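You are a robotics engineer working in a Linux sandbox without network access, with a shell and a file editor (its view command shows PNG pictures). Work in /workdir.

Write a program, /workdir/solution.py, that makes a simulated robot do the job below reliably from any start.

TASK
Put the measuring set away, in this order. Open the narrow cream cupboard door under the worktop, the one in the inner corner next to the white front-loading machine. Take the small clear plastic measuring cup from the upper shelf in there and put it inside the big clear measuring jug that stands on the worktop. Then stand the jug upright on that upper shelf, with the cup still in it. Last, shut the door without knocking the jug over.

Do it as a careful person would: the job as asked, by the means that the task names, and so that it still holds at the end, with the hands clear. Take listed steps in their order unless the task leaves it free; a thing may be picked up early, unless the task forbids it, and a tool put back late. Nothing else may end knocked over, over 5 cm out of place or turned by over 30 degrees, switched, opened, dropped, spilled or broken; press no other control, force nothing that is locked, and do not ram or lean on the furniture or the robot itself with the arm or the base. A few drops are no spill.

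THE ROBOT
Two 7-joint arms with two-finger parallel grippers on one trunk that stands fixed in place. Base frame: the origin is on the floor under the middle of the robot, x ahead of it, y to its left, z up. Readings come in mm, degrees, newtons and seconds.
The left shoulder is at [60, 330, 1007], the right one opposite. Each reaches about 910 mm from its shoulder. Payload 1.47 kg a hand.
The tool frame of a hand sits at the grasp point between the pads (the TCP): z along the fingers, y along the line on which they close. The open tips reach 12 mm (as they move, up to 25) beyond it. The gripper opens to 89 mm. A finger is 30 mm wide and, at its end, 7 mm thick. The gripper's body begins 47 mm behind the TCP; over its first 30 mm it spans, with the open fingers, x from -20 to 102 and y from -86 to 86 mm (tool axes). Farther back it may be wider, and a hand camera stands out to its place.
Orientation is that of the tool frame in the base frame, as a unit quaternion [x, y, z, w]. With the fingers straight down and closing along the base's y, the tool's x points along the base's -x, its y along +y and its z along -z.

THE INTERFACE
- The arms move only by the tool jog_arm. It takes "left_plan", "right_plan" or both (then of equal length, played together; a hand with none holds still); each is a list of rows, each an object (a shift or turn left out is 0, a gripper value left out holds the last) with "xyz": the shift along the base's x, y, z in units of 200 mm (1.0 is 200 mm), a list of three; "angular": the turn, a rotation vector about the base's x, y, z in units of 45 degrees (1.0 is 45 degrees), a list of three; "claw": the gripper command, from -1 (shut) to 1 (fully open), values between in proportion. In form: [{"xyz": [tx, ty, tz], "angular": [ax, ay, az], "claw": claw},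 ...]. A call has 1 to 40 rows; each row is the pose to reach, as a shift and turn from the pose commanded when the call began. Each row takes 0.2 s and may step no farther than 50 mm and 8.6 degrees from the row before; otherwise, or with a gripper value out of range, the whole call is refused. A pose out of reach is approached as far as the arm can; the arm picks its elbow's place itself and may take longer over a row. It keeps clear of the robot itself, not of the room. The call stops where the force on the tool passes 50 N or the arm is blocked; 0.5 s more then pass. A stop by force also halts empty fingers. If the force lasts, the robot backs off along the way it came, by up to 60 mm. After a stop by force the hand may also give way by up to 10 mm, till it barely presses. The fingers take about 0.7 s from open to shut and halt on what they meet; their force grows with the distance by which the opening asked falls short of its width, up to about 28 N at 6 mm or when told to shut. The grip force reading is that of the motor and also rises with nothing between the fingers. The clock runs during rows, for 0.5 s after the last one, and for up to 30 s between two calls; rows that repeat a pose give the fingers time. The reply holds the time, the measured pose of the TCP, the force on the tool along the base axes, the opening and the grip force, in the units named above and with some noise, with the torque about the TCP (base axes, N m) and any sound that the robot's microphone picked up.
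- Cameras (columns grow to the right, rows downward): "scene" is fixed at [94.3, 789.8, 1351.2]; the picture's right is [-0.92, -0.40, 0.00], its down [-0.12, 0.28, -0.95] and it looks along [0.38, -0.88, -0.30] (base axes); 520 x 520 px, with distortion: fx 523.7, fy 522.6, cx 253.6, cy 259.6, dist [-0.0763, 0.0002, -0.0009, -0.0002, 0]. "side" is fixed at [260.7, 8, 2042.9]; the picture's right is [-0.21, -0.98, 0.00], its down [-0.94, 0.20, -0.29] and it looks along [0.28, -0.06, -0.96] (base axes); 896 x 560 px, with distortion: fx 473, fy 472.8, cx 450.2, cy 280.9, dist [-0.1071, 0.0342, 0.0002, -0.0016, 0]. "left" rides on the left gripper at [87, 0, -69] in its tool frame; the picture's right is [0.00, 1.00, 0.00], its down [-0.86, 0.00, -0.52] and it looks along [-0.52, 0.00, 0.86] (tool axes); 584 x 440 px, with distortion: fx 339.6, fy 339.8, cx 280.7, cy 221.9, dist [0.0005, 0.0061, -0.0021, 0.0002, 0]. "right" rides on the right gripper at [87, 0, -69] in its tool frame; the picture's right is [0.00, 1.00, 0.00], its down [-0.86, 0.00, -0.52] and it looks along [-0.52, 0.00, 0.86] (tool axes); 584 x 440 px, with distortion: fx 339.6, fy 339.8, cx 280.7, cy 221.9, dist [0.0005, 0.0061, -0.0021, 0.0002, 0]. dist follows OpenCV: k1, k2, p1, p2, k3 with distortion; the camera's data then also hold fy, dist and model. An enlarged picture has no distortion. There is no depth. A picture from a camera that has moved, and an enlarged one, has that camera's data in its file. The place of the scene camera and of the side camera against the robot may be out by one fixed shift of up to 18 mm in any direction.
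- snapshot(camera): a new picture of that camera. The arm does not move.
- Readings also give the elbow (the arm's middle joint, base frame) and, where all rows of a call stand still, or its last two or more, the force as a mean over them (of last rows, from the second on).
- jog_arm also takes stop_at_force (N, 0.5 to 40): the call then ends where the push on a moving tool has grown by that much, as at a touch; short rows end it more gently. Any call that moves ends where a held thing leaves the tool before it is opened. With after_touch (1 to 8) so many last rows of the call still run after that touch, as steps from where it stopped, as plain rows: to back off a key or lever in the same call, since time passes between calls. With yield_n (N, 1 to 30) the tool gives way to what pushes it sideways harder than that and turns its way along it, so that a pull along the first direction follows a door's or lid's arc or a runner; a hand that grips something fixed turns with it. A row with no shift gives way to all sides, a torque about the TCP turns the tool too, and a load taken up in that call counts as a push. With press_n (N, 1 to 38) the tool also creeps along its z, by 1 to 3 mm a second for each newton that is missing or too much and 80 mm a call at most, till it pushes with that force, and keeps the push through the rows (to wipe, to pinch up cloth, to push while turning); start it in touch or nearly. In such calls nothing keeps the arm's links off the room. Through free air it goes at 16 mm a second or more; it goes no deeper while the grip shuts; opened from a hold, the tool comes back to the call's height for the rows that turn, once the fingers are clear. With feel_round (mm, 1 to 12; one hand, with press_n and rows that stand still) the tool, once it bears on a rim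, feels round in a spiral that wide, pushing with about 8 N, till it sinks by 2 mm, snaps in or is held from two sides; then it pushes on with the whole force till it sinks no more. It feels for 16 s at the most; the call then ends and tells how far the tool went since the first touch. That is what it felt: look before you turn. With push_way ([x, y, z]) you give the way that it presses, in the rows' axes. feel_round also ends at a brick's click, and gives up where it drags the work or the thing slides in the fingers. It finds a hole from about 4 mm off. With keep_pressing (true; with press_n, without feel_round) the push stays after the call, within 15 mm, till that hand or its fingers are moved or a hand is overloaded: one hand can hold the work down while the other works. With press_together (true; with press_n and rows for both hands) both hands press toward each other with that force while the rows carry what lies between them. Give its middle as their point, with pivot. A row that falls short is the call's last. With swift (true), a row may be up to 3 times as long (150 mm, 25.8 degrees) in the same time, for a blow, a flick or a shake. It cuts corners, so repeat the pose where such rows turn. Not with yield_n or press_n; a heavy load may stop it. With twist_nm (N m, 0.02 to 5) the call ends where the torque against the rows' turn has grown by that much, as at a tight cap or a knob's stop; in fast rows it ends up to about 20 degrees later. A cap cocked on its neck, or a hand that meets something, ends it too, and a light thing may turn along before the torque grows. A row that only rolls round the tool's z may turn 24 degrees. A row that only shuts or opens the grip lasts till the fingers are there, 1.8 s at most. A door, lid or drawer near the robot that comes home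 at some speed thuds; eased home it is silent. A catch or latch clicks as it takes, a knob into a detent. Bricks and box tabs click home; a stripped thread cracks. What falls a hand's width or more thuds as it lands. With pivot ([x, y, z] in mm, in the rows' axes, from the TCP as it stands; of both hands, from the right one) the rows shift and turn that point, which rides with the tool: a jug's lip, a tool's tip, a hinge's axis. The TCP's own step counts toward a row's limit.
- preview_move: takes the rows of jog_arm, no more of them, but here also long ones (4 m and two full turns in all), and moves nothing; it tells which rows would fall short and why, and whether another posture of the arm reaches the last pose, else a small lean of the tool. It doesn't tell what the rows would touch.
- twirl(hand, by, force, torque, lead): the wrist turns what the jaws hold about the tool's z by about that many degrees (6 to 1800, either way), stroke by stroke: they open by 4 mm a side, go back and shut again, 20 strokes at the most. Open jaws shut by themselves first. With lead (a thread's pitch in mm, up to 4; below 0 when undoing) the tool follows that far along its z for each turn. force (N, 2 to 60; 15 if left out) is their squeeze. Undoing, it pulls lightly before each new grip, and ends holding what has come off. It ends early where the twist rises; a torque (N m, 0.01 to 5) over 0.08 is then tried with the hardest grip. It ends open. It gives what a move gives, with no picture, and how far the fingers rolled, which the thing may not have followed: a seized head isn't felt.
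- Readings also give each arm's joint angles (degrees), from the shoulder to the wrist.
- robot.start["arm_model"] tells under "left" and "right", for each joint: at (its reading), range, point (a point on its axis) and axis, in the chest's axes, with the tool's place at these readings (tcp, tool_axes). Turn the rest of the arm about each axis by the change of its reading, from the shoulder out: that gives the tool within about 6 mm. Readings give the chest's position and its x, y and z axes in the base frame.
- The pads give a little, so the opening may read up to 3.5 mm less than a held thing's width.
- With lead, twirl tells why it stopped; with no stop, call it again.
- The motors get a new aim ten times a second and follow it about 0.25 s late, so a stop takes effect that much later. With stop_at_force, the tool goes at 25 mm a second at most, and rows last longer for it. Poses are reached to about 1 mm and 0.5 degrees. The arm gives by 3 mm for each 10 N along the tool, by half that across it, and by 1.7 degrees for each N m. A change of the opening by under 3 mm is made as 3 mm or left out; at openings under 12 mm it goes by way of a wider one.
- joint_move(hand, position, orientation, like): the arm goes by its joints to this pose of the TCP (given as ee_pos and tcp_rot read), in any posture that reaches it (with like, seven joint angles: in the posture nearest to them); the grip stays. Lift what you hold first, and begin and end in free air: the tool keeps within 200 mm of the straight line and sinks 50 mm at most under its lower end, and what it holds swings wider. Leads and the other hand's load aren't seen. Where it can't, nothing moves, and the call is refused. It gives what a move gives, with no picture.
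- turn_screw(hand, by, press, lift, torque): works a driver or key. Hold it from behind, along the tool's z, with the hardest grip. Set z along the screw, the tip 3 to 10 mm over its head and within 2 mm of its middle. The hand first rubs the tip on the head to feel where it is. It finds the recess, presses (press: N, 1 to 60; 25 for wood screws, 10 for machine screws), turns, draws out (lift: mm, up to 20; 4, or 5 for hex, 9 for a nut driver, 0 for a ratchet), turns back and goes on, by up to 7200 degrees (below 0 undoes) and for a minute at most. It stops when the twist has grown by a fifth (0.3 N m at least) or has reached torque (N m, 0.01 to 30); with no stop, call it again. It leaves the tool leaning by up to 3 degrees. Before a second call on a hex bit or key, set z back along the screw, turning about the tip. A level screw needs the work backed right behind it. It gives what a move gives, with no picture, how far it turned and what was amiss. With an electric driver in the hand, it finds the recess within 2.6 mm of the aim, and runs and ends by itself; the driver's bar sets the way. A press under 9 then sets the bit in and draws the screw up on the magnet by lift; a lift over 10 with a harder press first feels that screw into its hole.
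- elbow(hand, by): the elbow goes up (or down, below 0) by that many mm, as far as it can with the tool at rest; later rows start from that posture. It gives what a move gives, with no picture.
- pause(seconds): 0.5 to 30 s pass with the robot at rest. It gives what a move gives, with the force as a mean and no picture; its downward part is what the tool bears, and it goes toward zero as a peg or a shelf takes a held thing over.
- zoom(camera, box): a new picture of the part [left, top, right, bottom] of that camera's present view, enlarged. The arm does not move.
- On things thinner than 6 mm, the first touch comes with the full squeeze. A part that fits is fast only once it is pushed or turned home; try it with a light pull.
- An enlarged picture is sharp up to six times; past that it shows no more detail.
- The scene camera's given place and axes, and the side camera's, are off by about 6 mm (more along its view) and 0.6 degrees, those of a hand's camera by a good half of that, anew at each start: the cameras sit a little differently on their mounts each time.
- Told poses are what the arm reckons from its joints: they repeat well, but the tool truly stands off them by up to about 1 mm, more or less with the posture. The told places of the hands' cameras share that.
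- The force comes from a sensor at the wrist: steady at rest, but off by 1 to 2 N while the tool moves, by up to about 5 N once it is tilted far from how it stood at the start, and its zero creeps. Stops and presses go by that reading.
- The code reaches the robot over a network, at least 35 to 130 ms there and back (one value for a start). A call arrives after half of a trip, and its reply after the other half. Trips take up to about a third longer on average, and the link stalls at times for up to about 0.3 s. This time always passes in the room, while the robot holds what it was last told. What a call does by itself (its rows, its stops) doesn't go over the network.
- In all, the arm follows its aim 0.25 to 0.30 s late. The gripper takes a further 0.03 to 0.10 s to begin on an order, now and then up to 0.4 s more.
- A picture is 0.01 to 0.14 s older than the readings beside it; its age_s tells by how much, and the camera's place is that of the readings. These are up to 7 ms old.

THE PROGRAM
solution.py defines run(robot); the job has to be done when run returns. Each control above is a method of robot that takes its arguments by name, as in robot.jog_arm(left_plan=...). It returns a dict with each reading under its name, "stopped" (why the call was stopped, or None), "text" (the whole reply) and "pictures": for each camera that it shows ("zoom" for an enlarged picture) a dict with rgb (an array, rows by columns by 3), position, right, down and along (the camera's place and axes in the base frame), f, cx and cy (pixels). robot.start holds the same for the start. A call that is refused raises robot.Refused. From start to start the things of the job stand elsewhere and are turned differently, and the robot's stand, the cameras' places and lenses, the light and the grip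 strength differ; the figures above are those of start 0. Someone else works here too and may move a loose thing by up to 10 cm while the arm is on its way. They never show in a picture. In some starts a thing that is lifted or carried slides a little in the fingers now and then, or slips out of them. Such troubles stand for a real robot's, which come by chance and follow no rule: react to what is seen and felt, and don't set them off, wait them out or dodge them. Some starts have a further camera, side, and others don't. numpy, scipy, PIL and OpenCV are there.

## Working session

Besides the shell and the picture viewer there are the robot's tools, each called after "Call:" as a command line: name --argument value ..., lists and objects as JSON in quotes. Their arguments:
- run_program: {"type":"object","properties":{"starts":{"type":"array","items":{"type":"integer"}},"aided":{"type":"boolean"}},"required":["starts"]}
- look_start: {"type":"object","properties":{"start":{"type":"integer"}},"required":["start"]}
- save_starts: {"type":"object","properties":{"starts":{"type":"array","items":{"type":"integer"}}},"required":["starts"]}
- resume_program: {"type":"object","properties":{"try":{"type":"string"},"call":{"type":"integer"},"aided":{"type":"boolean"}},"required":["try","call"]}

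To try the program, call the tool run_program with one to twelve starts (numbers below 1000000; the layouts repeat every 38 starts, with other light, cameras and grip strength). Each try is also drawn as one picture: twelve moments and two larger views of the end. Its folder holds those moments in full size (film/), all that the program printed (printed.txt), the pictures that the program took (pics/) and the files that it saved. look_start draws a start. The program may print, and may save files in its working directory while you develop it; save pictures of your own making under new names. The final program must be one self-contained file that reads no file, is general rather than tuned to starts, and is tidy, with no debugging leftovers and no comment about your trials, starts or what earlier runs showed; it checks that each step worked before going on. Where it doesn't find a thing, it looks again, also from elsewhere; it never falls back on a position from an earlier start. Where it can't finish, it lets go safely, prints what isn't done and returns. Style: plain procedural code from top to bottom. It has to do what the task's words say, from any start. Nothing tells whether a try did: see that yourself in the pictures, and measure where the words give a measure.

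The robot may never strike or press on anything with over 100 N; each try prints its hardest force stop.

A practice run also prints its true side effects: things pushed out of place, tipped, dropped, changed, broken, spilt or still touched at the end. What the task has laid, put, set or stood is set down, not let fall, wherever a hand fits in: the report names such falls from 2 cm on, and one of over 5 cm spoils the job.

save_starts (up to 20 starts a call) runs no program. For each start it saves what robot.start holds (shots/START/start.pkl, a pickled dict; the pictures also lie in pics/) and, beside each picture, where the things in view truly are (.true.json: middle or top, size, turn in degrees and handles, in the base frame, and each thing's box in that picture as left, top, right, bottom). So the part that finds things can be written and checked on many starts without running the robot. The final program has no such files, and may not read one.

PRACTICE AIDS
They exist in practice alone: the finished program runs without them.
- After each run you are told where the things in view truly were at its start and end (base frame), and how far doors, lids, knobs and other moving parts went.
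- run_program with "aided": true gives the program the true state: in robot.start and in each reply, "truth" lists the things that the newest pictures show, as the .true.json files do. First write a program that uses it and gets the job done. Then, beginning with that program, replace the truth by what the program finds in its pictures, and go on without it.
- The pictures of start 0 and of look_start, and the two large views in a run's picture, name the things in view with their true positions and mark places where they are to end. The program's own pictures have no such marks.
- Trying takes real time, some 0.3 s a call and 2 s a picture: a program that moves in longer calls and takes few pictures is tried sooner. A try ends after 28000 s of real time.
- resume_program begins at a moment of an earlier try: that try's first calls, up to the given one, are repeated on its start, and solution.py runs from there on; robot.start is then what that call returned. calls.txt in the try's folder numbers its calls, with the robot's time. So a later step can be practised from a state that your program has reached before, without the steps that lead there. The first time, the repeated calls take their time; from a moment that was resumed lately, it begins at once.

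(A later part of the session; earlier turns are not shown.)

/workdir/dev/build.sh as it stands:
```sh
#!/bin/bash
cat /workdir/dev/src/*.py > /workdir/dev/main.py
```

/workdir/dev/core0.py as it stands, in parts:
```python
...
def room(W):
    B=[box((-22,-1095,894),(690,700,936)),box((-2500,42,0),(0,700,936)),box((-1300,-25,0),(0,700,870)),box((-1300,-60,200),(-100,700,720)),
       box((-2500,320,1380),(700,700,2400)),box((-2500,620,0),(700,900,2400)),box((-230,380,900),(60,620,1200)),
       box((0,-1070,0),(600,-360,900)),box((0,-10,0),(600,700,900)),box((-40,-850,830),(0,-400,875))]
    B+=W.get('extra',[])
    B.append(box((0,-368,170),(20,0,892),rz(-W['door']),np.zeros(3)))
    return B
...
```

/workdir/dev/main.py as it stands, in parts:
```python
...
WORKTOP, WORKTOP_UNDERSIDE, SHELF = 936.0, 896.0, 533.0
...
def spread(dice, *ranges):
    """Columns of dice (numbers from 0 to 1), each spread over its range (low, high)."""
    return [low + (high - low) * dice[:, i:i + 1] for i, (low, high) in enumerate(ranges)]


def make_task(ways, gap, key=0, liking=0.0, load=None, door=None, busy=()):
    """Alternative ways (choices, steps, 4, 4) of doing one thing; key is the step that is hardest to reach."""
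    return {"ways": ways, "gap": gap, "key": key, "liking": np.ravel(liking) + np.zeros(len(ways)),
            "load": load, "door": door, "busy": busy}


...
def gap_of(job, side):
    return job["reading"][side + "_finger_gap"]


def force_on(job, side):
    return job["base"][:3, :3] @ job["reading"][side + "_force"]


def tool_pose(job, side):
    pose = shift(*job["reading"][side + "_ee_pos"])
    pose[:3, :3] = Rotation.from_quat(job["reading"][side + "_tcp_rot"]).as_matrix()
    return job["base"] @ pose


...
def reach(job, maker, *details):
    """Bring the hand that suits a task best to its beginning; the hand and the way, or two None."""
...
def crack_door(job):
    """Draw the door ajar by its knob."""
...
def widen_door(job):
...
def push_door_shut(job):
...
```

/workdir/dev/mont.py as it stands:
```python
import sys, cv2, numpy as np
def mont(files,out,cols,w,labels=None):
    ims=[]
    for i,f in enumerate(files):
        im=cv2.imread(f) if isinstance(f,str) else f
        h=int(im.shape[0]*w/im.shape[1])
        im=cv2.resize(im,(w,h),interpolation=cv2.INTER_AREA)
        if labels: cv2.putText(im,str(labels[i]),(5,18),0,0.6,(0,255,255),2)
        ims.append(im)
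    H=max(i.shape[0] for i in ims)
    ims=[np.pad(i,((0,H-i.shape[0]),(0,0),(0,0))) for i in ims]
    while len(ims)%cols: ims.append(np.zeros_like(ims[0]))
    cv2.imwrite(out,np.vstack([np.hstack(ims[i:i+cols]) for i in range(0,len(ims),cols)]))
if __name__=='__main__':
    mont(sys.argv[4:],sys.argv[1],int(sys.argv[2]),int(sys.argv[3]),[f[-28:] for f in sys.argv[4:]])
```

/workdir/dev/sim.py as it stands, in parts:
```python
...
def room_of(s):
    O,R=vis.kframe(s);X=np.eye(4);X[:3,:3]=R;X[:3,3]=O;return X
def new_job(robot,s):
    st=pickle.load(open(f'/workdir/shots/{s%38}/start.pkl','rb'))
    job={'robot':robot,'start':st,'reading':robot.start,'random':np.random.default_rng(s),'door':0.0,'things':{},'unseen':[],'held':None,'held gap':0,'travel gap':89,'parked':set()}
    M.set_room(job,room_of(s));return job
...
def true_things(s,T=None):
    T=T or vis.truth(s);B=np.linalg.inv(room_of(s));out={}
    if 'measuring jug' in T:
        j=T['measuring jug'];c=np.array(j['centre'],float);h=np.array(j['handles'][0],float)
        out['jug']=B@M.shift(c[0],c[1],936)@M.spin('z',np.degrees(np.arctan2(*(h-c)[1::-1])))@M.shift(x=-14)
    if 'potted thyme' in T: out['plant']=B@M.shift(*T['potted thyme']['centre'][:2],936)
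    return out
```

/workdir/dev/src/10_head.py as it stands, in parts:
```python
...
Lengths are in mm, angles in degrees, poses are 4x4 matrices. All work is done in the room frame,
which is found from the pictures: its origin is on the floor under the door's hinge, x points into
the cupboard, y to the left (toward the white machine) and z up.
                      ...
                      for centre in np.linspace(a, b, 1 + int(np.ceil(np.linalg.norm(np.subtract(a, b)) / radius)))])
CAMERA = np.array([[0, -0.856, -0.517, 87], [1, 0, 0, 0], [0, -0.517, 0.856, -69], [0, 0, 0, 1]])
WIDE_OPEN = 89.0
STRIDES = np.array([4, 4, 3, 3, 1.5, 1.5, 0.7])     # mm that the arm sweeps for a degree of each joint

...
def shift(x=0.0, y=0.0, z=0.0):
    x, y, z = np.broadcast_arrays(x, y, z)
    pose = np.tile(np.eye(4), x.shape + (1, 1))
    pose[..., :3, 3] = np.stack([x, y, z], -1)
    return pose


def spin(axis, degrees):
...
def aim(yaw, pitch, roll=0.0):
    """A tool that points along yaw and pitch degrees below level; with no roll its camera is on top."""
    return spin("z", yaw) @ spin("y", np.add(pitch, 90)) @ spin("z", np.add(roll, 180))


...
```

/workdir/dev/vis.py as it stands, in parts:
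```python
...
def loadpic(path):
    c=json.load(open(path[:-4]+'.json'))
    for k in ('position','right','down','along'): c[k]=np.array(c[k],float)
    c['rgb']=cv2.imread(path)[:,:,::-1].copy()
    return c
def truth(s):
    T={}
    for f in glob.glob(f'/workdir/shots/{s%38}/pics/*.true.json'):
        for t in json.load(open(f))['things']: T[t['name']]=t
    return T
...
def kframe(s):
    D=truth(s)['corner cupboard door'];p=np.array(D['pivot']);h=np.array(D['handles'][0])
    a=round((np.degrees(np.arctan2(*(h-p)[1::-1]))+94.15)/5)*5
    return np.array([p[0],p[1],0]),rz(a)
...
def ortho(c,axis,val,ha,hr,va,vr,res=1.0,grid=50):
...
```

```bash
cd /workdir/dev; cat > src/40_see.py <<'E'
# ---------------------------------------------------------------- pictures

def as_view(job, picture):
    """A picture without distortion, with its lens matrix and the camera's pose in the room."""
    lens = np.array([[picture["f"], 0, picture["cx"]], [0, picture.get("fy", picture["f"]), picture["cy"]], [0, 0, 1]])
    rgb = np.ascontiguousarray(picture["rgb"])
    if picture.get("dist") is not None:
        maps = cv2.initUndistortRectifyMap(lens, np.array(picture["dist"]), None, lens, rgb.shape[1::-1], cv2.CV_32FC1)
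        rgb = cv2.remap(rgb, *maps, cv2.INTER_CUBIC, borderMode=cv2.BORDER_REPLICATE)
    pose = shift(*picture["position"])
    pose[:3, :3] = Rotation.from_matrix(np.transpose([picture[k] for k in ("right", "down", "along")])).as_matrix()
    return {"rgb": rgb, "lens": lens, "pose": job["base"] @ pose}


def project(view, points):
    """Pixels of points of the room; those behind the camera land far outside."""
    seen = (np.asarray(points, float) - view["pose"][:3, 3]) @ view["pose"][:3, :3] @ view["lens"].T
    return np.where(seen[..., 2:] > 5, seen[..., :2] / np.maximum(seen[..., 2:], 5), -1e4)


def snapshot(job, camera):
    return as_view(job, job["robot"].snapshot(camera=camera)["pictures"][camera])


def zoom_on(job, side, centre, radius):
    """An enlarged picture, by a hand's camera, of a ball of the room; None if that is out of its view."""
    view = {**as_view(job, job["start"]["pictures"][side]), "pose": tool_pose(job, side) @ CAMERA}
    middle, size = project(view, centre), np.array(view["rgb"].shape[1::-1])
    if (middle < 0).any() or (middle > size).any():
        return None
    half = size * np.clip(radius * view["lens"][0, 0] / ((centre - view["pose"][:3, 3]) @ view["pose"][:3, 2]) / size[1],
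                          1 / 12, 1 / 2)
    middle = np.clip(middle, half, size - half)
    box = np.concatenate([middle - half, middle + half]).round().astype(int).tolist()
    return as_view(job, job["robot"].zoom(camera=side, box=box)["pictures"]["zoom"])


def look_task(job, dice, target, distances, yaws, pitches, rolls=(-180, 180)):
    """Point the hand's camera at the target; the middles of the ranges are liked best."""
    distance, yaw, pitch, roll, aside, over = spread(dice, distances, yaws, pitches, rolls, (-8, 8), (0, 8))
    camera = (shift(*target) @ aim(yaw, pitch, roll + 90) @ shift(z=-distance) @ spin("y", aside) @ spin("x", -over))
    return make_task(camera @ np.linalg.inv(CAMERA), WIDE_OPEN, liking=-20 * ((dice[:, :3] - 0.5) ** 2).sum(1))


E
python3 - <<'E'
s=open('src/10_head.py').read()
s=s.replace('WIDE_OPEN = 89.0\n','CAMERA = np.array([[0, -0.856, -0.517, 87], [1, 0, 0, 0], [0, -0.517, 0.856, -69], [0, 0, 0, 1]])\nWIDE_OPEN = 89.0\n')
open('src/10_head.py','w').write(s)
E
./build.sh
cat > harness.py <<'E'
"""Development only: logs calls and views, gives the truth."""
import os
os.environ['OMP_NUM_THREADS']='1'
import pickle,time,numpy as np,vis,sim
import main as M
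np.set_printoptions(precision=1,suppress=True,linewidth=200)
class Log:
    def __init__(s,robot): s.robot=robot;s.start=robot.start;s.Refused=robot.Refused;s.T={};s.note(robot.start);s.job=None;s.n=0
    def note(s,r):
        t=r.get('truth') or []
        if isinstance(t,dict): t=t.get('things') or sum((v if isinstance(v,list) else v.get('things',[]) for v in t.values() if isinstance(v,(list,dict))),[])
        for x in t: s.T[x['name']]=x
    def __getattr__(s,name):
        f=getattr(s.robot,name)
        def g(**kw):
            r=f(**kw);s.n+=1;s.note(r);j=s.job
            h=kw.get('hand') or ('left' if 'left_plan' in kw else 'right' if 'right_plan' in kw else None)
            rest={k:(len(v) if k.endswith('plan') else v) for k,v in kw.items()}
            if h and j:
                k={**j,'reading':r}
                print(f'  [{s.n}] {name}',rest,'t',r['clock'],'p',M.tool_pose(k,h)[:3,3],'F',M.force_on(k,h),'gap',M.gap_of(k,h),'STOP '+str(r['stopped']) if r.get('stopped') else '',[l for l in r['text'].split('\n') if 'sound' in l.lower() or 'heard' in l.lower()] or '')
            else: print(f'  [{s.n}] {name}',rest)
            return r
        return g
def layout_of(st):
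    best=None
    for s in range(38):
        o=pickle.load(open(f'/workdir/shots/{s}/start.pkl','rb'))
        d=np.abs(o['pictures']['left']['rgb'][::8,::8].astype(float)/o['pictures']['left']['rgb'].mean((0,1))-st['pictures']['left']['rgb'][::8,::8]/st['pictures']['left']['rgb'].mean((0,1))).mean()
        if best is None or d<best[0]: best=(d,s)
    return best[1]
def begin(robot,s=None):
    rb=Log(robot)
    if s is None:
        j=rb.T.get('measuring jug')
        s=min(range(38),key=lambda k:np.linalg.norm(np.subtract(vis.truth(k)['measuring jug']['centre'],j['centre']))) if j else layout_of(robot.start)
    job=sim.new_job(rb,s);rb.job=job;job['things']=sim.true_things(s);job['layout']=s
    print('layout',s,{k:v[:2,3] for k,v in job['things'].items()})
    pr=getattr(M.plan_route,'orig',M.plan_route)
    def plan(job,side,task):
        t=time.time();r=pr(job,side,task);print('   route',side,len(task['room']),r and (round(r['least']),round(r['score'])),round(time.time()-t,1));return r
    plan.orig=pr;M.plan_route=plan
    return job
def true_cup(job):
    c=job['robot'].T.get('egg water measure')
    return None if c is None else np.linalg.inv(sim.room_of(job['layout']))@M.shift(*c['centre'][:2],c['foot_top_z'][0])
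def keep(job,name,view):
    if view is not None:
        n=job['robot'].n
        pickle.dump({**view,'truth':dict(job['robot'].T),'layout':job['layout'],'room':job['room'],'reading':{k:v for k,v in job['reading'].items() if k!='pictures'}},open(f'v{n:03d}_{name}.pkl','wb'))
E
cat > ../solution.py <<'E'
import sys;sys.path.insert(0,'/workdir/dev')
from harness import *
def run(robot):
    job=begin(robot)
    side,way=M.reach(job,M.look_task,(170,-240,960),(600,750),(-30,50),(35,55),(-30,30))
    if side: keep(job,'survey',M.snapshot(job,side));keep(job,'jugfar',M.zoom_on(job,side,job['things']['jug'][:3,3]+[0,0,72],130))
    g=M.glide
    def glide(job,side,poses,*a,**k):
        if k.get('stop_at_force') and job['door']==0: keep(job,'knob',M.snapshot(job,side))
        return g(job,side,poses,*a,**k)
    M.glide=glide
    print('crack',M.crack_door(job),job['door'])
    M.glide=g
    print('widen',M.widen_door(job),job['door'])
    side,way=M.reach(job,M.look_task,(200,-185,560),(480,620),(-5,22),(28,42))
    if side:
        keep(job,'shelf',M.snapshot(job,side));keep(job,'shelfzoom',M.zoom_on(job,side,np.array([200,-185,570.]),190))
        c=true_cup(job);print('CUP',job['layout'],None if c is None else c[:3,3],'door',job['robot'].T['corner cupboard door']['now'])
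        if c is not None: keep(job,'cupfar',M.zoom_on(job,side,c[:3,3]+[0,0,38],70))
    print('shut',M.push_door_shut(job))
E
```

```text
(no output)
```

Call:
run_program --starts '[1]' --aided true

```text
start 1: the program ran to its end; ended at 93 s after 37 calls; force stops 0; side effects: none; picture: runs/012_start1/film.png
truly, at the start (base frame, mm): corner cupboard door middle [604.0, -190.0, 530.0], turned to 0.0 degrees (shut 0.0, open 72.0); measuring jug middle [652.0, -425.0, 1008.0], turned 160.0 degrees
truly, at the end (base frame, mm): corner cupboard door middle [604.0, -190.0, 530.0], turned to -0.0 degrees (shut 0.0, open 72.0); egg water measure middle [754.0, -329.0, 571.0], turned 160.0 degrees; measuring jug middle [652.0, -425.0, 1008.0], turned 160.0 degrees; top corner cupboard shelf top [823.0, -408.0, 533.0], turned -135.0 degrees; tumble dryer programme dial middle [497.0, 173.0, 778.0], turned to -0.0 degrees (shut 0.0, open 300.0)
truly, parts that move: corner cupboard door turns from 0 (shut) to 72 (open) degrees: 0 at the start, 0 to 70.6 on the way, -0 at the end; tumble dryer programme dial turns from 0 (shut) to 300 (open) degrees: -0 at the start, -0 to -0 on the way, -0 at the end; tumble dryer start button slides from 0 (shut) to 2 (open) mm: -0 at the start, -0 to -0 on the way, -0 at the end; tumble dryer power button slides from 0 (shut) to 2 (open) mm: -0 at the start, -0 to -0 on the way, -0 at the end; tumble dryer door turns from 0 (shut) to 100 (open) degrees: 0 at the start, 0 to 0 on the way, 0 at the end
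-133.6  893. ] F [ 0.3 -0.3  0.1] gap 0.0  
  [24] jog_arm {'left_plan': 7} t 61.5 p [-284.7 -147.6  982.3] F [-0.1 -0.1 -0.2] gap 0.0  
widen True 70.0
   route left 352 (69, 71) 0.4
  [25] jog_arm {'left_plan': 1} t 63.9 p [-284.7 -147.5  982.3] F [-0.1 -0.1 -0.2] gap 88.7  
  [26] jog_arm {'left_plan': 22} t 68.8 p [-204.5 -304.5  923.9] F [-0.  -0.1  0. ] gap 88.7  
  [27] jog_arm {'left_plan': 17} t 72.8 p [-148.2 -335.   886.7] F [ 0.2 -0.2 -0.2] gap 88.7  
  [28] snapshot {'camera': 'left'}
  [29] zoom {'camera': 'left', 'box': [151, 72, 444, 293]}
CUP 1 [ 210.7 -175.4  533. ] door 70.6
  [30] zoom {'camera': 'left', 'box': [250, 144, 356, 224]}
   route left 548 (32, 95) 0.5
  [31] jog_arm {'left_plan': 1} t 76.8 p [-148.4 -335.2  886.8] F [ 0.1 -0.2 -0.2] gap 0.0  
  [32] jog_arm {'left_plan': 13} t 80.0 p [ -92.5 -177.2 1025. ] F [ 0.1 -0.2 -0.1] gap 0.0  
  [33] jog_arm {'left_plan': 13} t 83.2 p [-217.2  -38.   979.4] F [-0.2 -0.1 -0.3] gap 0.0  
  [34] jog_arm {'left_plan': 7} t 85.2 p [-215.7  -39.   889.9] F [ 0.1 -0.3  0.1] gap 0.0  
  [35] jog_arm {'left_plan': 19} t 89.6 p [ -45.7 -208.1  827.2] F [-0.4 -0.5 -0.1] gap 0.0  ['heard: click']
  [36] jog_arm {'left_plan': 9, 'stop_at_force': 10} t 91.8 p [ -27.2 -211.5  819.7] F [-1.2 -0.8  0.4] gap 0.0 STOP stopped in row 8 (left hand): the force on the tool changed by as much as was asked; the commanded pose now lies on the row's line, as far along as the tool got 
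clock: 91.8
left_ee_pos: [560.2, -186.3, 819.7]
left_tcp_rot: [-0.549, 0.708, -0.443, -0.028]
left_force: [-1.4, 0.3, 0.4]
left_moment: [-0.03, -0.07, 0.08]
left_finger_gap: 0.0
left_finger_force: 22.5
left_joint angles: [15.6, 53.5, 42.1, 103.4, 28.1, -23.4, -107.6]
left_elbow: [300.0, 227.1, 1150.0]
right_ee_pos: [62.1, -702.0, 1333.3]
right_tcp_rot: [0.814, -0.549, 0.107, 0.158]
right_force: [0.2, 0.1, 0.1]
right_moment: [-0.01, 0.02, -0.01]
right_finger_gap: 88.7
right_finger_force: 0.0
right_joint angles: [-2.2, -37.5, -36.3, 78.3, -42.7, 111.7, 9.1]
right_elbow: [-85.9, -356.1, 1265.0]
left joints allow a turn about the tool's z of: [260.0, -360.0]
chest position: [-0.1, -0.1, 1006.9]
chest axes: [[1.0, 0.0, 0.0], [0.0, 1.0, 0.0], [0.0, 0.0, 1.0]]
stopped in row 8 (left hand): the force on the tool changed by as much as was asked; the commanded pose now lies on the row's line, as far along as the tool got [ 0.1 -0.6 -1. ]
  [37] jog_arm {'left_plan': 4} t 93.3 p [ -72.6 -204.3  821.2] F [-0.4 -0.6 -0.1] gap 0.0  
shut True
```

```bash
cd /workdir; head -42 runs/012_start1/printed.txt; ls runs/012_start1 runs/012_start1/pics
```

```text
layout 1 {'jug': array([ 219.1, -309.4])}
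   route right 395 (72, 190) 0.4
  [1] jog_arm {'right_plan': 24} t 6.6 p [  14.6 -733.1 1338.3] F [ 0.1 -0.   0. ] gap 88.7  
  [2] jog_arm {'right_plan': 17} t 10.6 p [ -14.4 -928.2 1333. ] F [-0.1  0.1 -0.3] gap 88.7  
  [3] jog_arm {'left_plan': 4} t 12.0 p [-365.5 -230.4 1276.4] F [ 0.2 -0.2  0.1] gap 88.7  
   route left 367 (61, 75) 0.4
  [4] jog_arm {'left_plan': 18} t 16.6 p [-294.9 -199.  1175.3] F [ 0.1  0.4 -0.4] gap 88.7  
  [5] jog_arm {'left_plan': 13} t 19.8 p [-266.9 -314.9 1354.7] F [-0.1 -0.8 -0.1] gap 88.7  
  [6] snapshot {'camera': 'left'}
  [7] zoom {'camera': 'left', 'box': [182, 73, 358, 205]}
   route left 333 (44, 66) 0.5
  [8] jog_arm {'left_plan': 1} t 22.4 p [-266.8 -314.6 1354.6] F [-0.4 -0.8 -0.1] gap 56.1  
  [9] jog_arm {'left_plan': 22} t 27.4 p [-134.  -386.4 1033.3] F [-0.2 -0.6  0.2] gap 56.1  
  [10] jog_arm {'left_plan': 18} t 31.6 p [ -93.3 -302.8  881. ] F [-0.6 -0.8 -0.2] gap 56.1  
  [11] jog_arm {'left_plan': 4} t 33.0 p [ -55.9 -319.3  864.8] F [-0.4 -1.2  0.2] gap 56.1  
  [12] snapshot {'camera': 'left'}
  [13] jog_arm {'left_plan': 3, 'stop_at_force': 10} t 34.6 p [ -36.2 -325.8  857. ] F [-0.3 -0.7  0. ] gap 56.1  
  [14] jog_arm {'left_plan': 1} t 35.8 p [ -36.4 -326.2  857. ] F [-0.  -0.7  0.1] gap 32.3  
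  [15] jog_arm {'left_plan': 14} t 39.2 p [-156.1 -288.4  857.1] F [ 0.3 -1.   0.1] gap 32.3  
  [16] jog_arm {'left_plan': 1} t 40.2 p [-156.  -288.5  857.1] F [-0.1 -0.8  0. ] gap 56.1  
  [17] jog_arm {'left_plan': 4} t 41.5 p [-180.  -264.5  870.3] F [-0.5 -0.9  0.1] gap 56.1  
crack True 22.17843961900233
  [18] jog_arm {'left_plan': 5} t 44.2 p [-211.3 -230.   889.1] F [-0.4 -0.9 -0.2] gap 56.1  
   route left 354 (39, 82) 0.5
  [19] jog_arm {'left_plan': 1} t 45.9 p [-211.  -230.4  889. ] F [-0.4 -0.8 -0.1] gap 0.0  
  [20] jog_arm {'left_plan': 14} t 49.3 p [-146.9 -300.   986.3] F [-0.2 -0.2  0. ] gap 0.0  
  [21] jog_arm {'left_plan': 12} t 52.3 p [ -68.2 -313.   982.4] F [-0.1 -0.1  0. ] gap 0.0  
  [22] jog_arm {'left_plan': 7} t 54.4 p [ -68.6 -313.2  892.5] F [-0.2 -0.1 -0.1] gap 0.0  
  [23] jog_arm {'left_plan': 23} t 59.5 p [-292.  -133.6  893. ] F [ 0.3 -0.3  0.1] gap 0.0  
  [24] jog_arm {'left_plan': 7} t 61.5 p [-284.7 -147.6  982.3] F [-0.1 -0.1 -0.2] gap 0.0  
widen True 70.0
   route left 352 (69, 71) 0.4
  [25] jog_arm {'left_plan': 1} t 63.9 p [-284.7 -147.5  982.3] F [-0.1 -0.1 -0.2] gap 88.7  
  [26] jog_arm {'left_plan': 22} t 68.8 p [-204.5 -304.5  923.9] F [-0.  -0.1  0. ] gap 88.7  
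  [27] jog_arm {'left_plan': 17} t 72.8 p [-148.2 -335.   886.7] F [ 0.2 -0.2 -0.2] gap 88.7  
  [28] snapshot {'camera': 'left'}
  [29] zoom {'camera': 'left', 'box': [151, 72, 444, 293]}
CUP 1 [ 210.7 -175.4  533. ] door 70.6
  [30] zoom {'camera': 'left', 'box': [250, 144, 356, 224]}
   route left 548 (32, 95) 0.5
  [31] jog_arm {'left_plan': 1} t 76.8 p [-148.4 -335.2  886.8] F [ 0.1 -0.2 -0.2] gap 0.0  
  [32] jog_arm {'left_plan': 13} t 80.0 p [ -92.5 -177.2 1025. ] F [ 0.1 -0.2 -0.1] gap 0.0  
runs/012_start1:
calls.txt
film
film.png
pics
printed.txt
solution.py
v006_survey.pkl
v007_jugfar.pkl
v012_knob.pkl
v028_shelf.pkl
v029_shelfzoom.pkl
v030_cupfar.pkl

runs/012_start1/pics:
000_left.json
000_left.png
000_right.json
000_right.png
000_scene.json
000_scene.png
000_side.json
000_side.png
009_left.json
009_left.png
010_zoom.json
010_zoom.png
017_left.json
017_left.png
039_left.json
039_left.png
040_zoom.json
040_zoom.png
041_zoom.json
041_zoom.png
```

View /workdir/runs/012_start1/film.png

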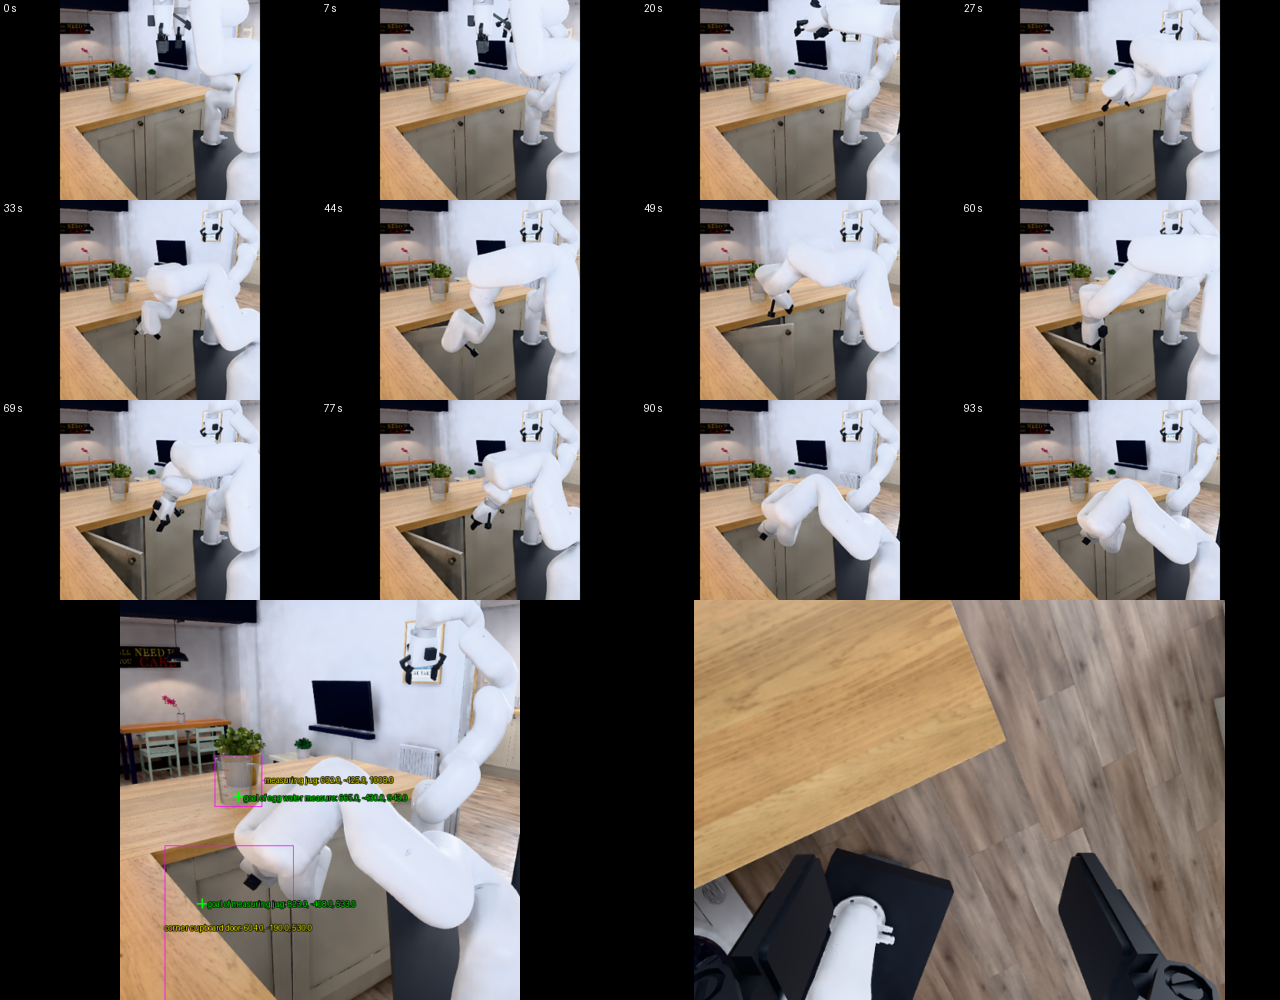

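```bash
cd /workdir/dev; python3 - <<'E'
from sim import *
import cv2,mont
ims=[];lab=[]
for s in range(38):
    t=true_things(s)
    print(s,np.round(np.linalg.inv(room_of(s))[:2,3]),{k:np.round(v[:2,3]).tolist() for k,v in t.items()},round(np.degrees(np.arctan2(t['jug'][1,0],t['jug'][0,0]))),[k for k in vis.truth(s) if k not in('measuring jug','potted thyme','corner cupboard door') and 'dryer' not in k])
    if 'plant' not in t and len(ims)<6:
        try: c=vis.tok(vis.loadpic(f'/workdir/shots/{s}/pics/000_side.png'),*vis.kframe(s))
        except Exception: continue
        ims.append(vis.ortho(c,2,1060,1,(300,-900),0,(700,-100),2.5,100));lab.append(s)
mont.mont(ims,'m1.png',3,480,lab)
E
```

```text
0 [-505. -526.] {'jug': [155.0, -83.0], 'plant': [194.0, -436.0]} 140 []
1 [-555. -476.] {'jug': [219.0, -309.0]} -155 []
2 [-705. -626.] {'jug': [65.0, -494.0]} -170 []
3 [-555. -476.] {'jug': [308.0, -259.0]} -81 []
4 [-505. -526.] {'jug': [123.0, -227.0]} -118 []
5 [-505. -526.] {'jug': [256.0, -132.0]} 104 []
6 [-605. -525.] {'jug': [56.0, -118.0]} -122 []
7 [-555. -476.] {'jug': [77.0, 3.0]} 168 []
8 [-505. -526.] {'jug': [126.0, -133.0], 'plant': [221.0, -436.0]} -137 []
9 [-505. -725.] {'jug': [80.0, -337.0]} -126 []
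10 [-505. -526.] {'jug': [116.0, 41.0]} 68 []
11 [-555. -476.] {'jug': [28.0, -172.0]} 84 []
12 [-505. -625.] {'jug': [80.0, -394.0]} 131 []
13 [-605. -525.] {'jug': [51.0, -243.0]} -62 []
14 [-555. -476.] {'jug': [87.0, -553.0]} 119 []
15 [-505. -526.] {'jug': [76.0, -163.0]} -153 []
16 [-505. -526.] {'jug': [61.0, -41.0]} -100 []
17 [-505. -526.] {'jug': [332.0, -207.0]} -176 []
18 [-505. -526.] {'jug': [277.0, -365.0]} 126 []
19 [-555. -626.] {'jug': [78.0, -509.0]} 165 []
20 [-555. -476.] {'jug': [48.0, 26.0]} -19 []
21 [-555. -626.] {'jug': [206.0, -273.0]} -109 []
22 [-655. -475.] {'jug': [88.0, -339.0]} -170 []
23 [-605. -525.] {'jug': [72.0, -135.0]} 31 []
24 [-554. -576.] {'jug': [89.0, -208.0]} -44 []
25 [-555. -476.] {'jug': [174.0, -61.0]} 52 []
26 [-505. -525.] {'jug': [179.0, 9.0]} 170 []
27 [-505. -526.] {'jug': [148.0, -64.0]} 50 []
28 [-505. -625.] {'jug': [150.0, -242.0]} 134 []
29 [-505. -576.] {'jug': [74.0, -241.0]} -17 []
30 [-554. -576.] {'jug': [333.0, -263.0]} 19 []
31 [-554. -576.] {'jug': [128.0, -269.0]} -7 []
32 [-505. -526.] {'jug': [196.0, -342.0]} 141 []
33 [-505. -625.] {'jug': [204.0, -278.0]} 66 []
34 [-555. -476.] {'jug': [110.0, -139.0]} 59 []
35 [-555. -476.] {'jug': [158.0, -85.0]} 132 []
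36 [-555. -575.] {'jug': [72.0, -140.0]} -65 []
37 [-505. -526.] {'jug': [198.0, -290.0]} 36 []
```

View /workdir/dev/m1.png

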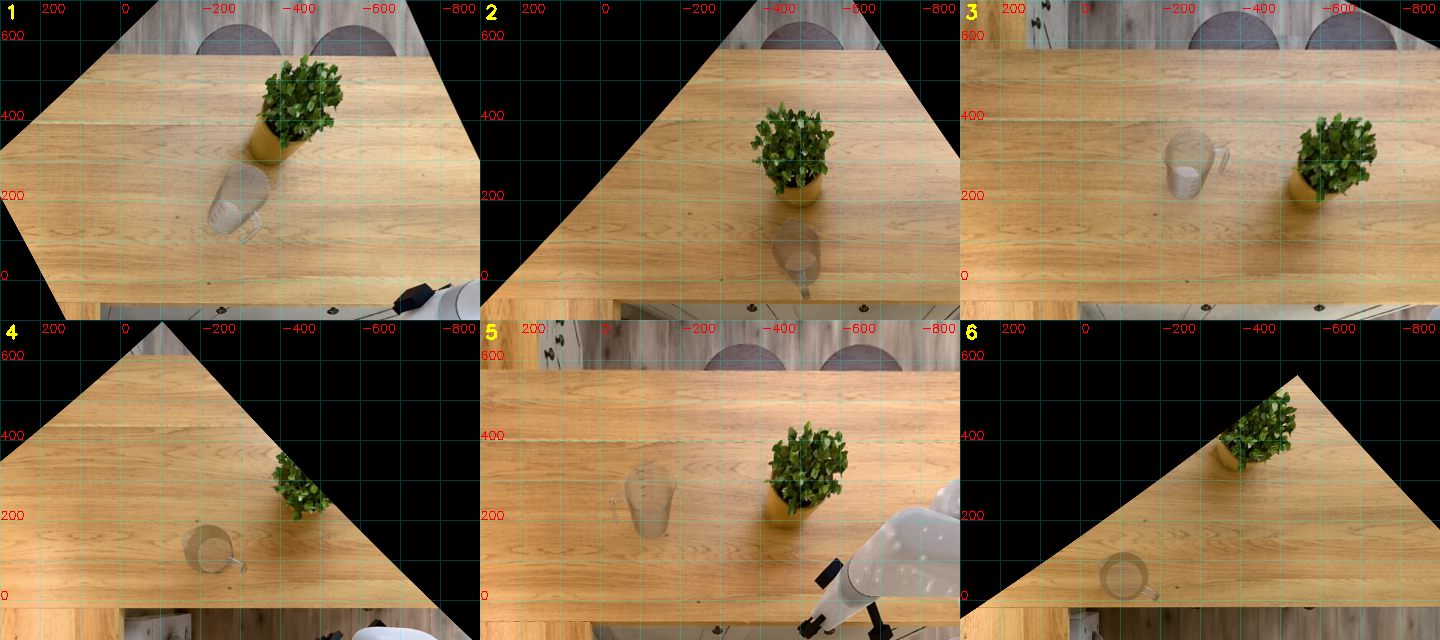

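```bash
cd /workdir; python3 dev/mont.py dev/m1.png 3 584 runs/012_start1/pics/{009_left,010_zoom,017_left,039_left,040_zoom,041_zoom}.png; python3 -c "
import cv2;print(cv2.imread('runs/012_start1/pics/010_zoom.png').shape)"
```

```text
(443, 584, 3)
```

View /workdir/dev/m1.png

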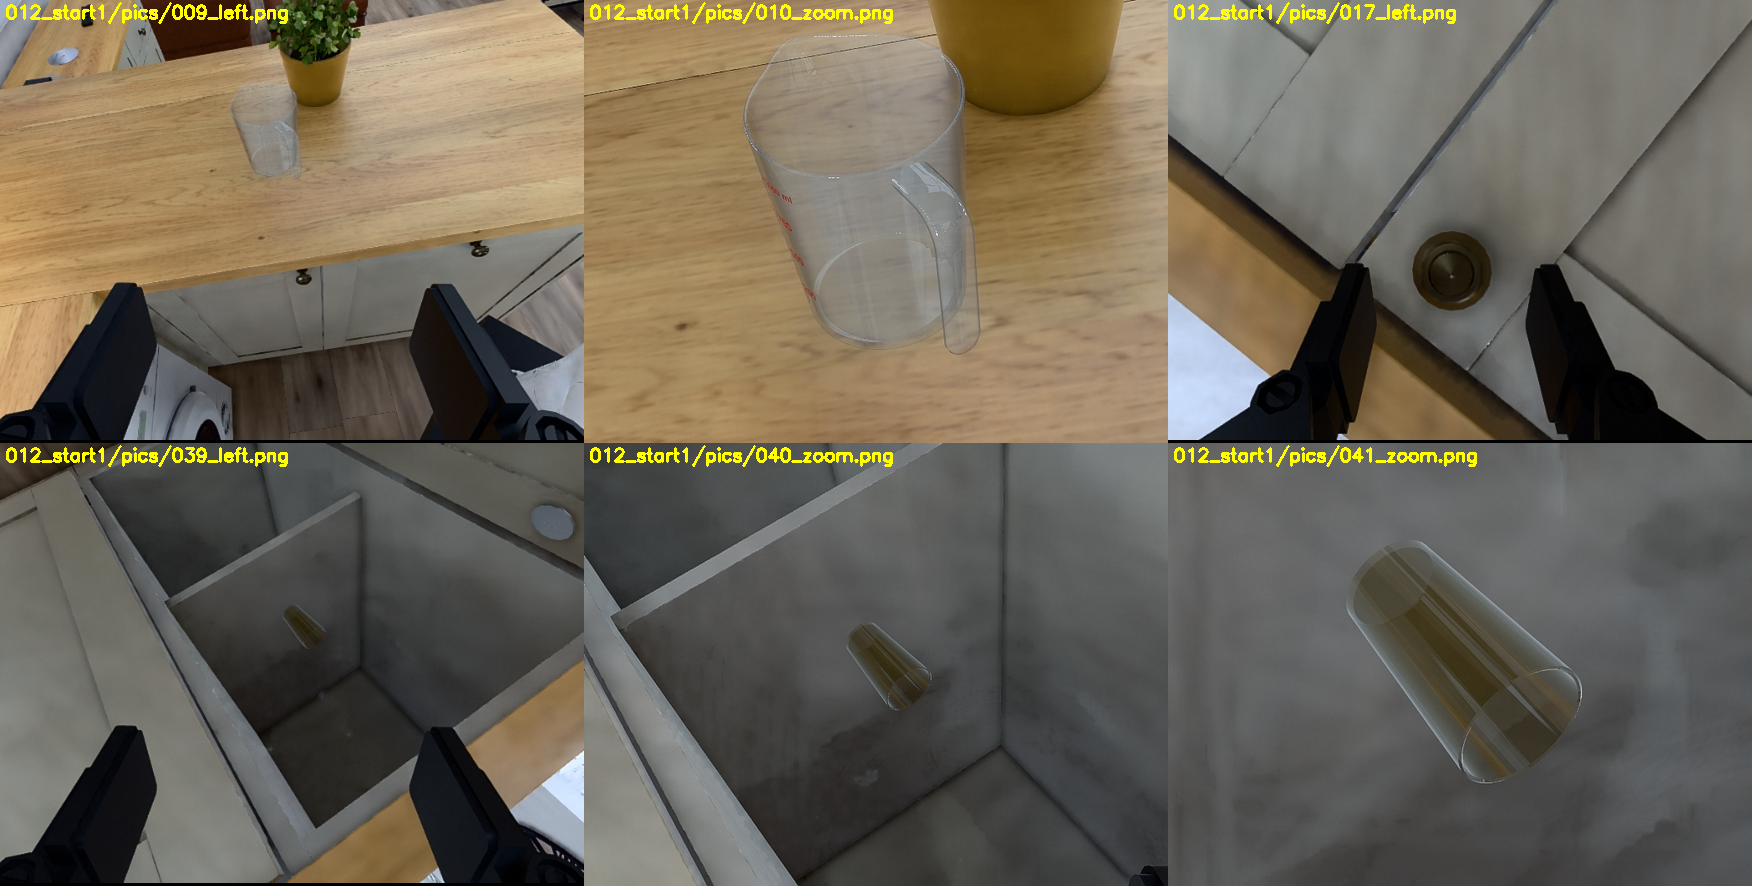

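```bash
cd /workdir/dev; cat >> src/40_see.py <<'E'
def sample(image, pixels):
    """The image's values at these pixels, zero outside of it."""
    flat = np.reshape(pixels, (-1, 2)).astype(np.float32)
    padded = np.resize(flat, (len(flat) // 1000 + 1, 1000, 2))
    values = cv2.remap(image, padded, None, cv2.INTER_LINEAR).reshape(-1, *image.shape[2:])
    return values[:len(flat)].reshape(*np.shape(pixels)[:-1], *image.shape[2:])


def grid(xs, ys, z):
    return np.stack(np.broadcast_arrays(np.asarray(xs)[:, None], ys, z), -1).astype(float)


def find_plant(job, view):
    """Note where the pot plant stands, by the green of its leaves."""
    red, green, blue = cv2.blur(view["rgb"], (3, 3)).astype(float).transpose(2, 0, 1)
    leaves = ((green > red) & (green > 1.35 * blue + 5)).astype(np.float32)
    places = grid(np.arange(0, 640, 5), np.arange(-900, 300, 5), WORKTOP + 165)
    cover = cv2.GaussianBlur(sample(leaves, project(view, places)), (0, 0), 10)
    if cover.max() > 0.2:
        job["things"]["plant"] = shift(*places.reshape(-1, 3)[cover.argmax(), :2], WORKTOP)


E
./build.sh
cat > ../solution.py <<'E'
import sys;sys.path.insert(0,'/workdir/dev')
from harness import *
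def run(robot):
    job=begin(robot);job['unseen']=[((-30,-800,900),(600,150,1170))]
    side,way=M.reach(job,M.look_task,(220,-260,1030),(650,800),(-30,50),(35,50),(-30,30))
    job['unseen']=[]
    if side:
        v=M.snapshot(job,side);keep(job,'survey',v);M.find_plant(job,v);print('PLANT',job['things'].get('plant',np.eye(4))[:2,3])
        keep(job,'jugfar',M.zoom_on(job,side,job['things']['jug'][:3,3]+[0,0,72],140))
    g=M.glide
    def glide(job,side,poses,*a,**k):
        if k.get('stop_at_force') and job['door']==0: keep(job,'knob',M.snapshot(job,side))
        return g(job,side,poses,*a,**k)
    M.glide=glide
    print('crack',M.crack_door(job),job['door'])
    M.glide=g
    print('widen',M.widen_door(job),job['door'])
    side,way=M.reach(job,M.look_task,(200,-185,560),(480,620),(-5,22),(28,42))
    if side:
        keep(job,'shelf',M.snapshot(job,side));keep(job,'shelfzoom',M.zoom_on(job,side,np.array([200,-185,570.]),190))
        c=true_cup(job)
        if c is not None: keep(job,'cupfar',M.zoom_on(job,side,c[:3,3]+[0,0,38],70))
        print('CUP',job['layout'],None if c is None else c[:3,3],'door',job['robot'].T['corner cupboard door']['now'])
    print(' '*3000)
E
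```

```text
(no output)
```

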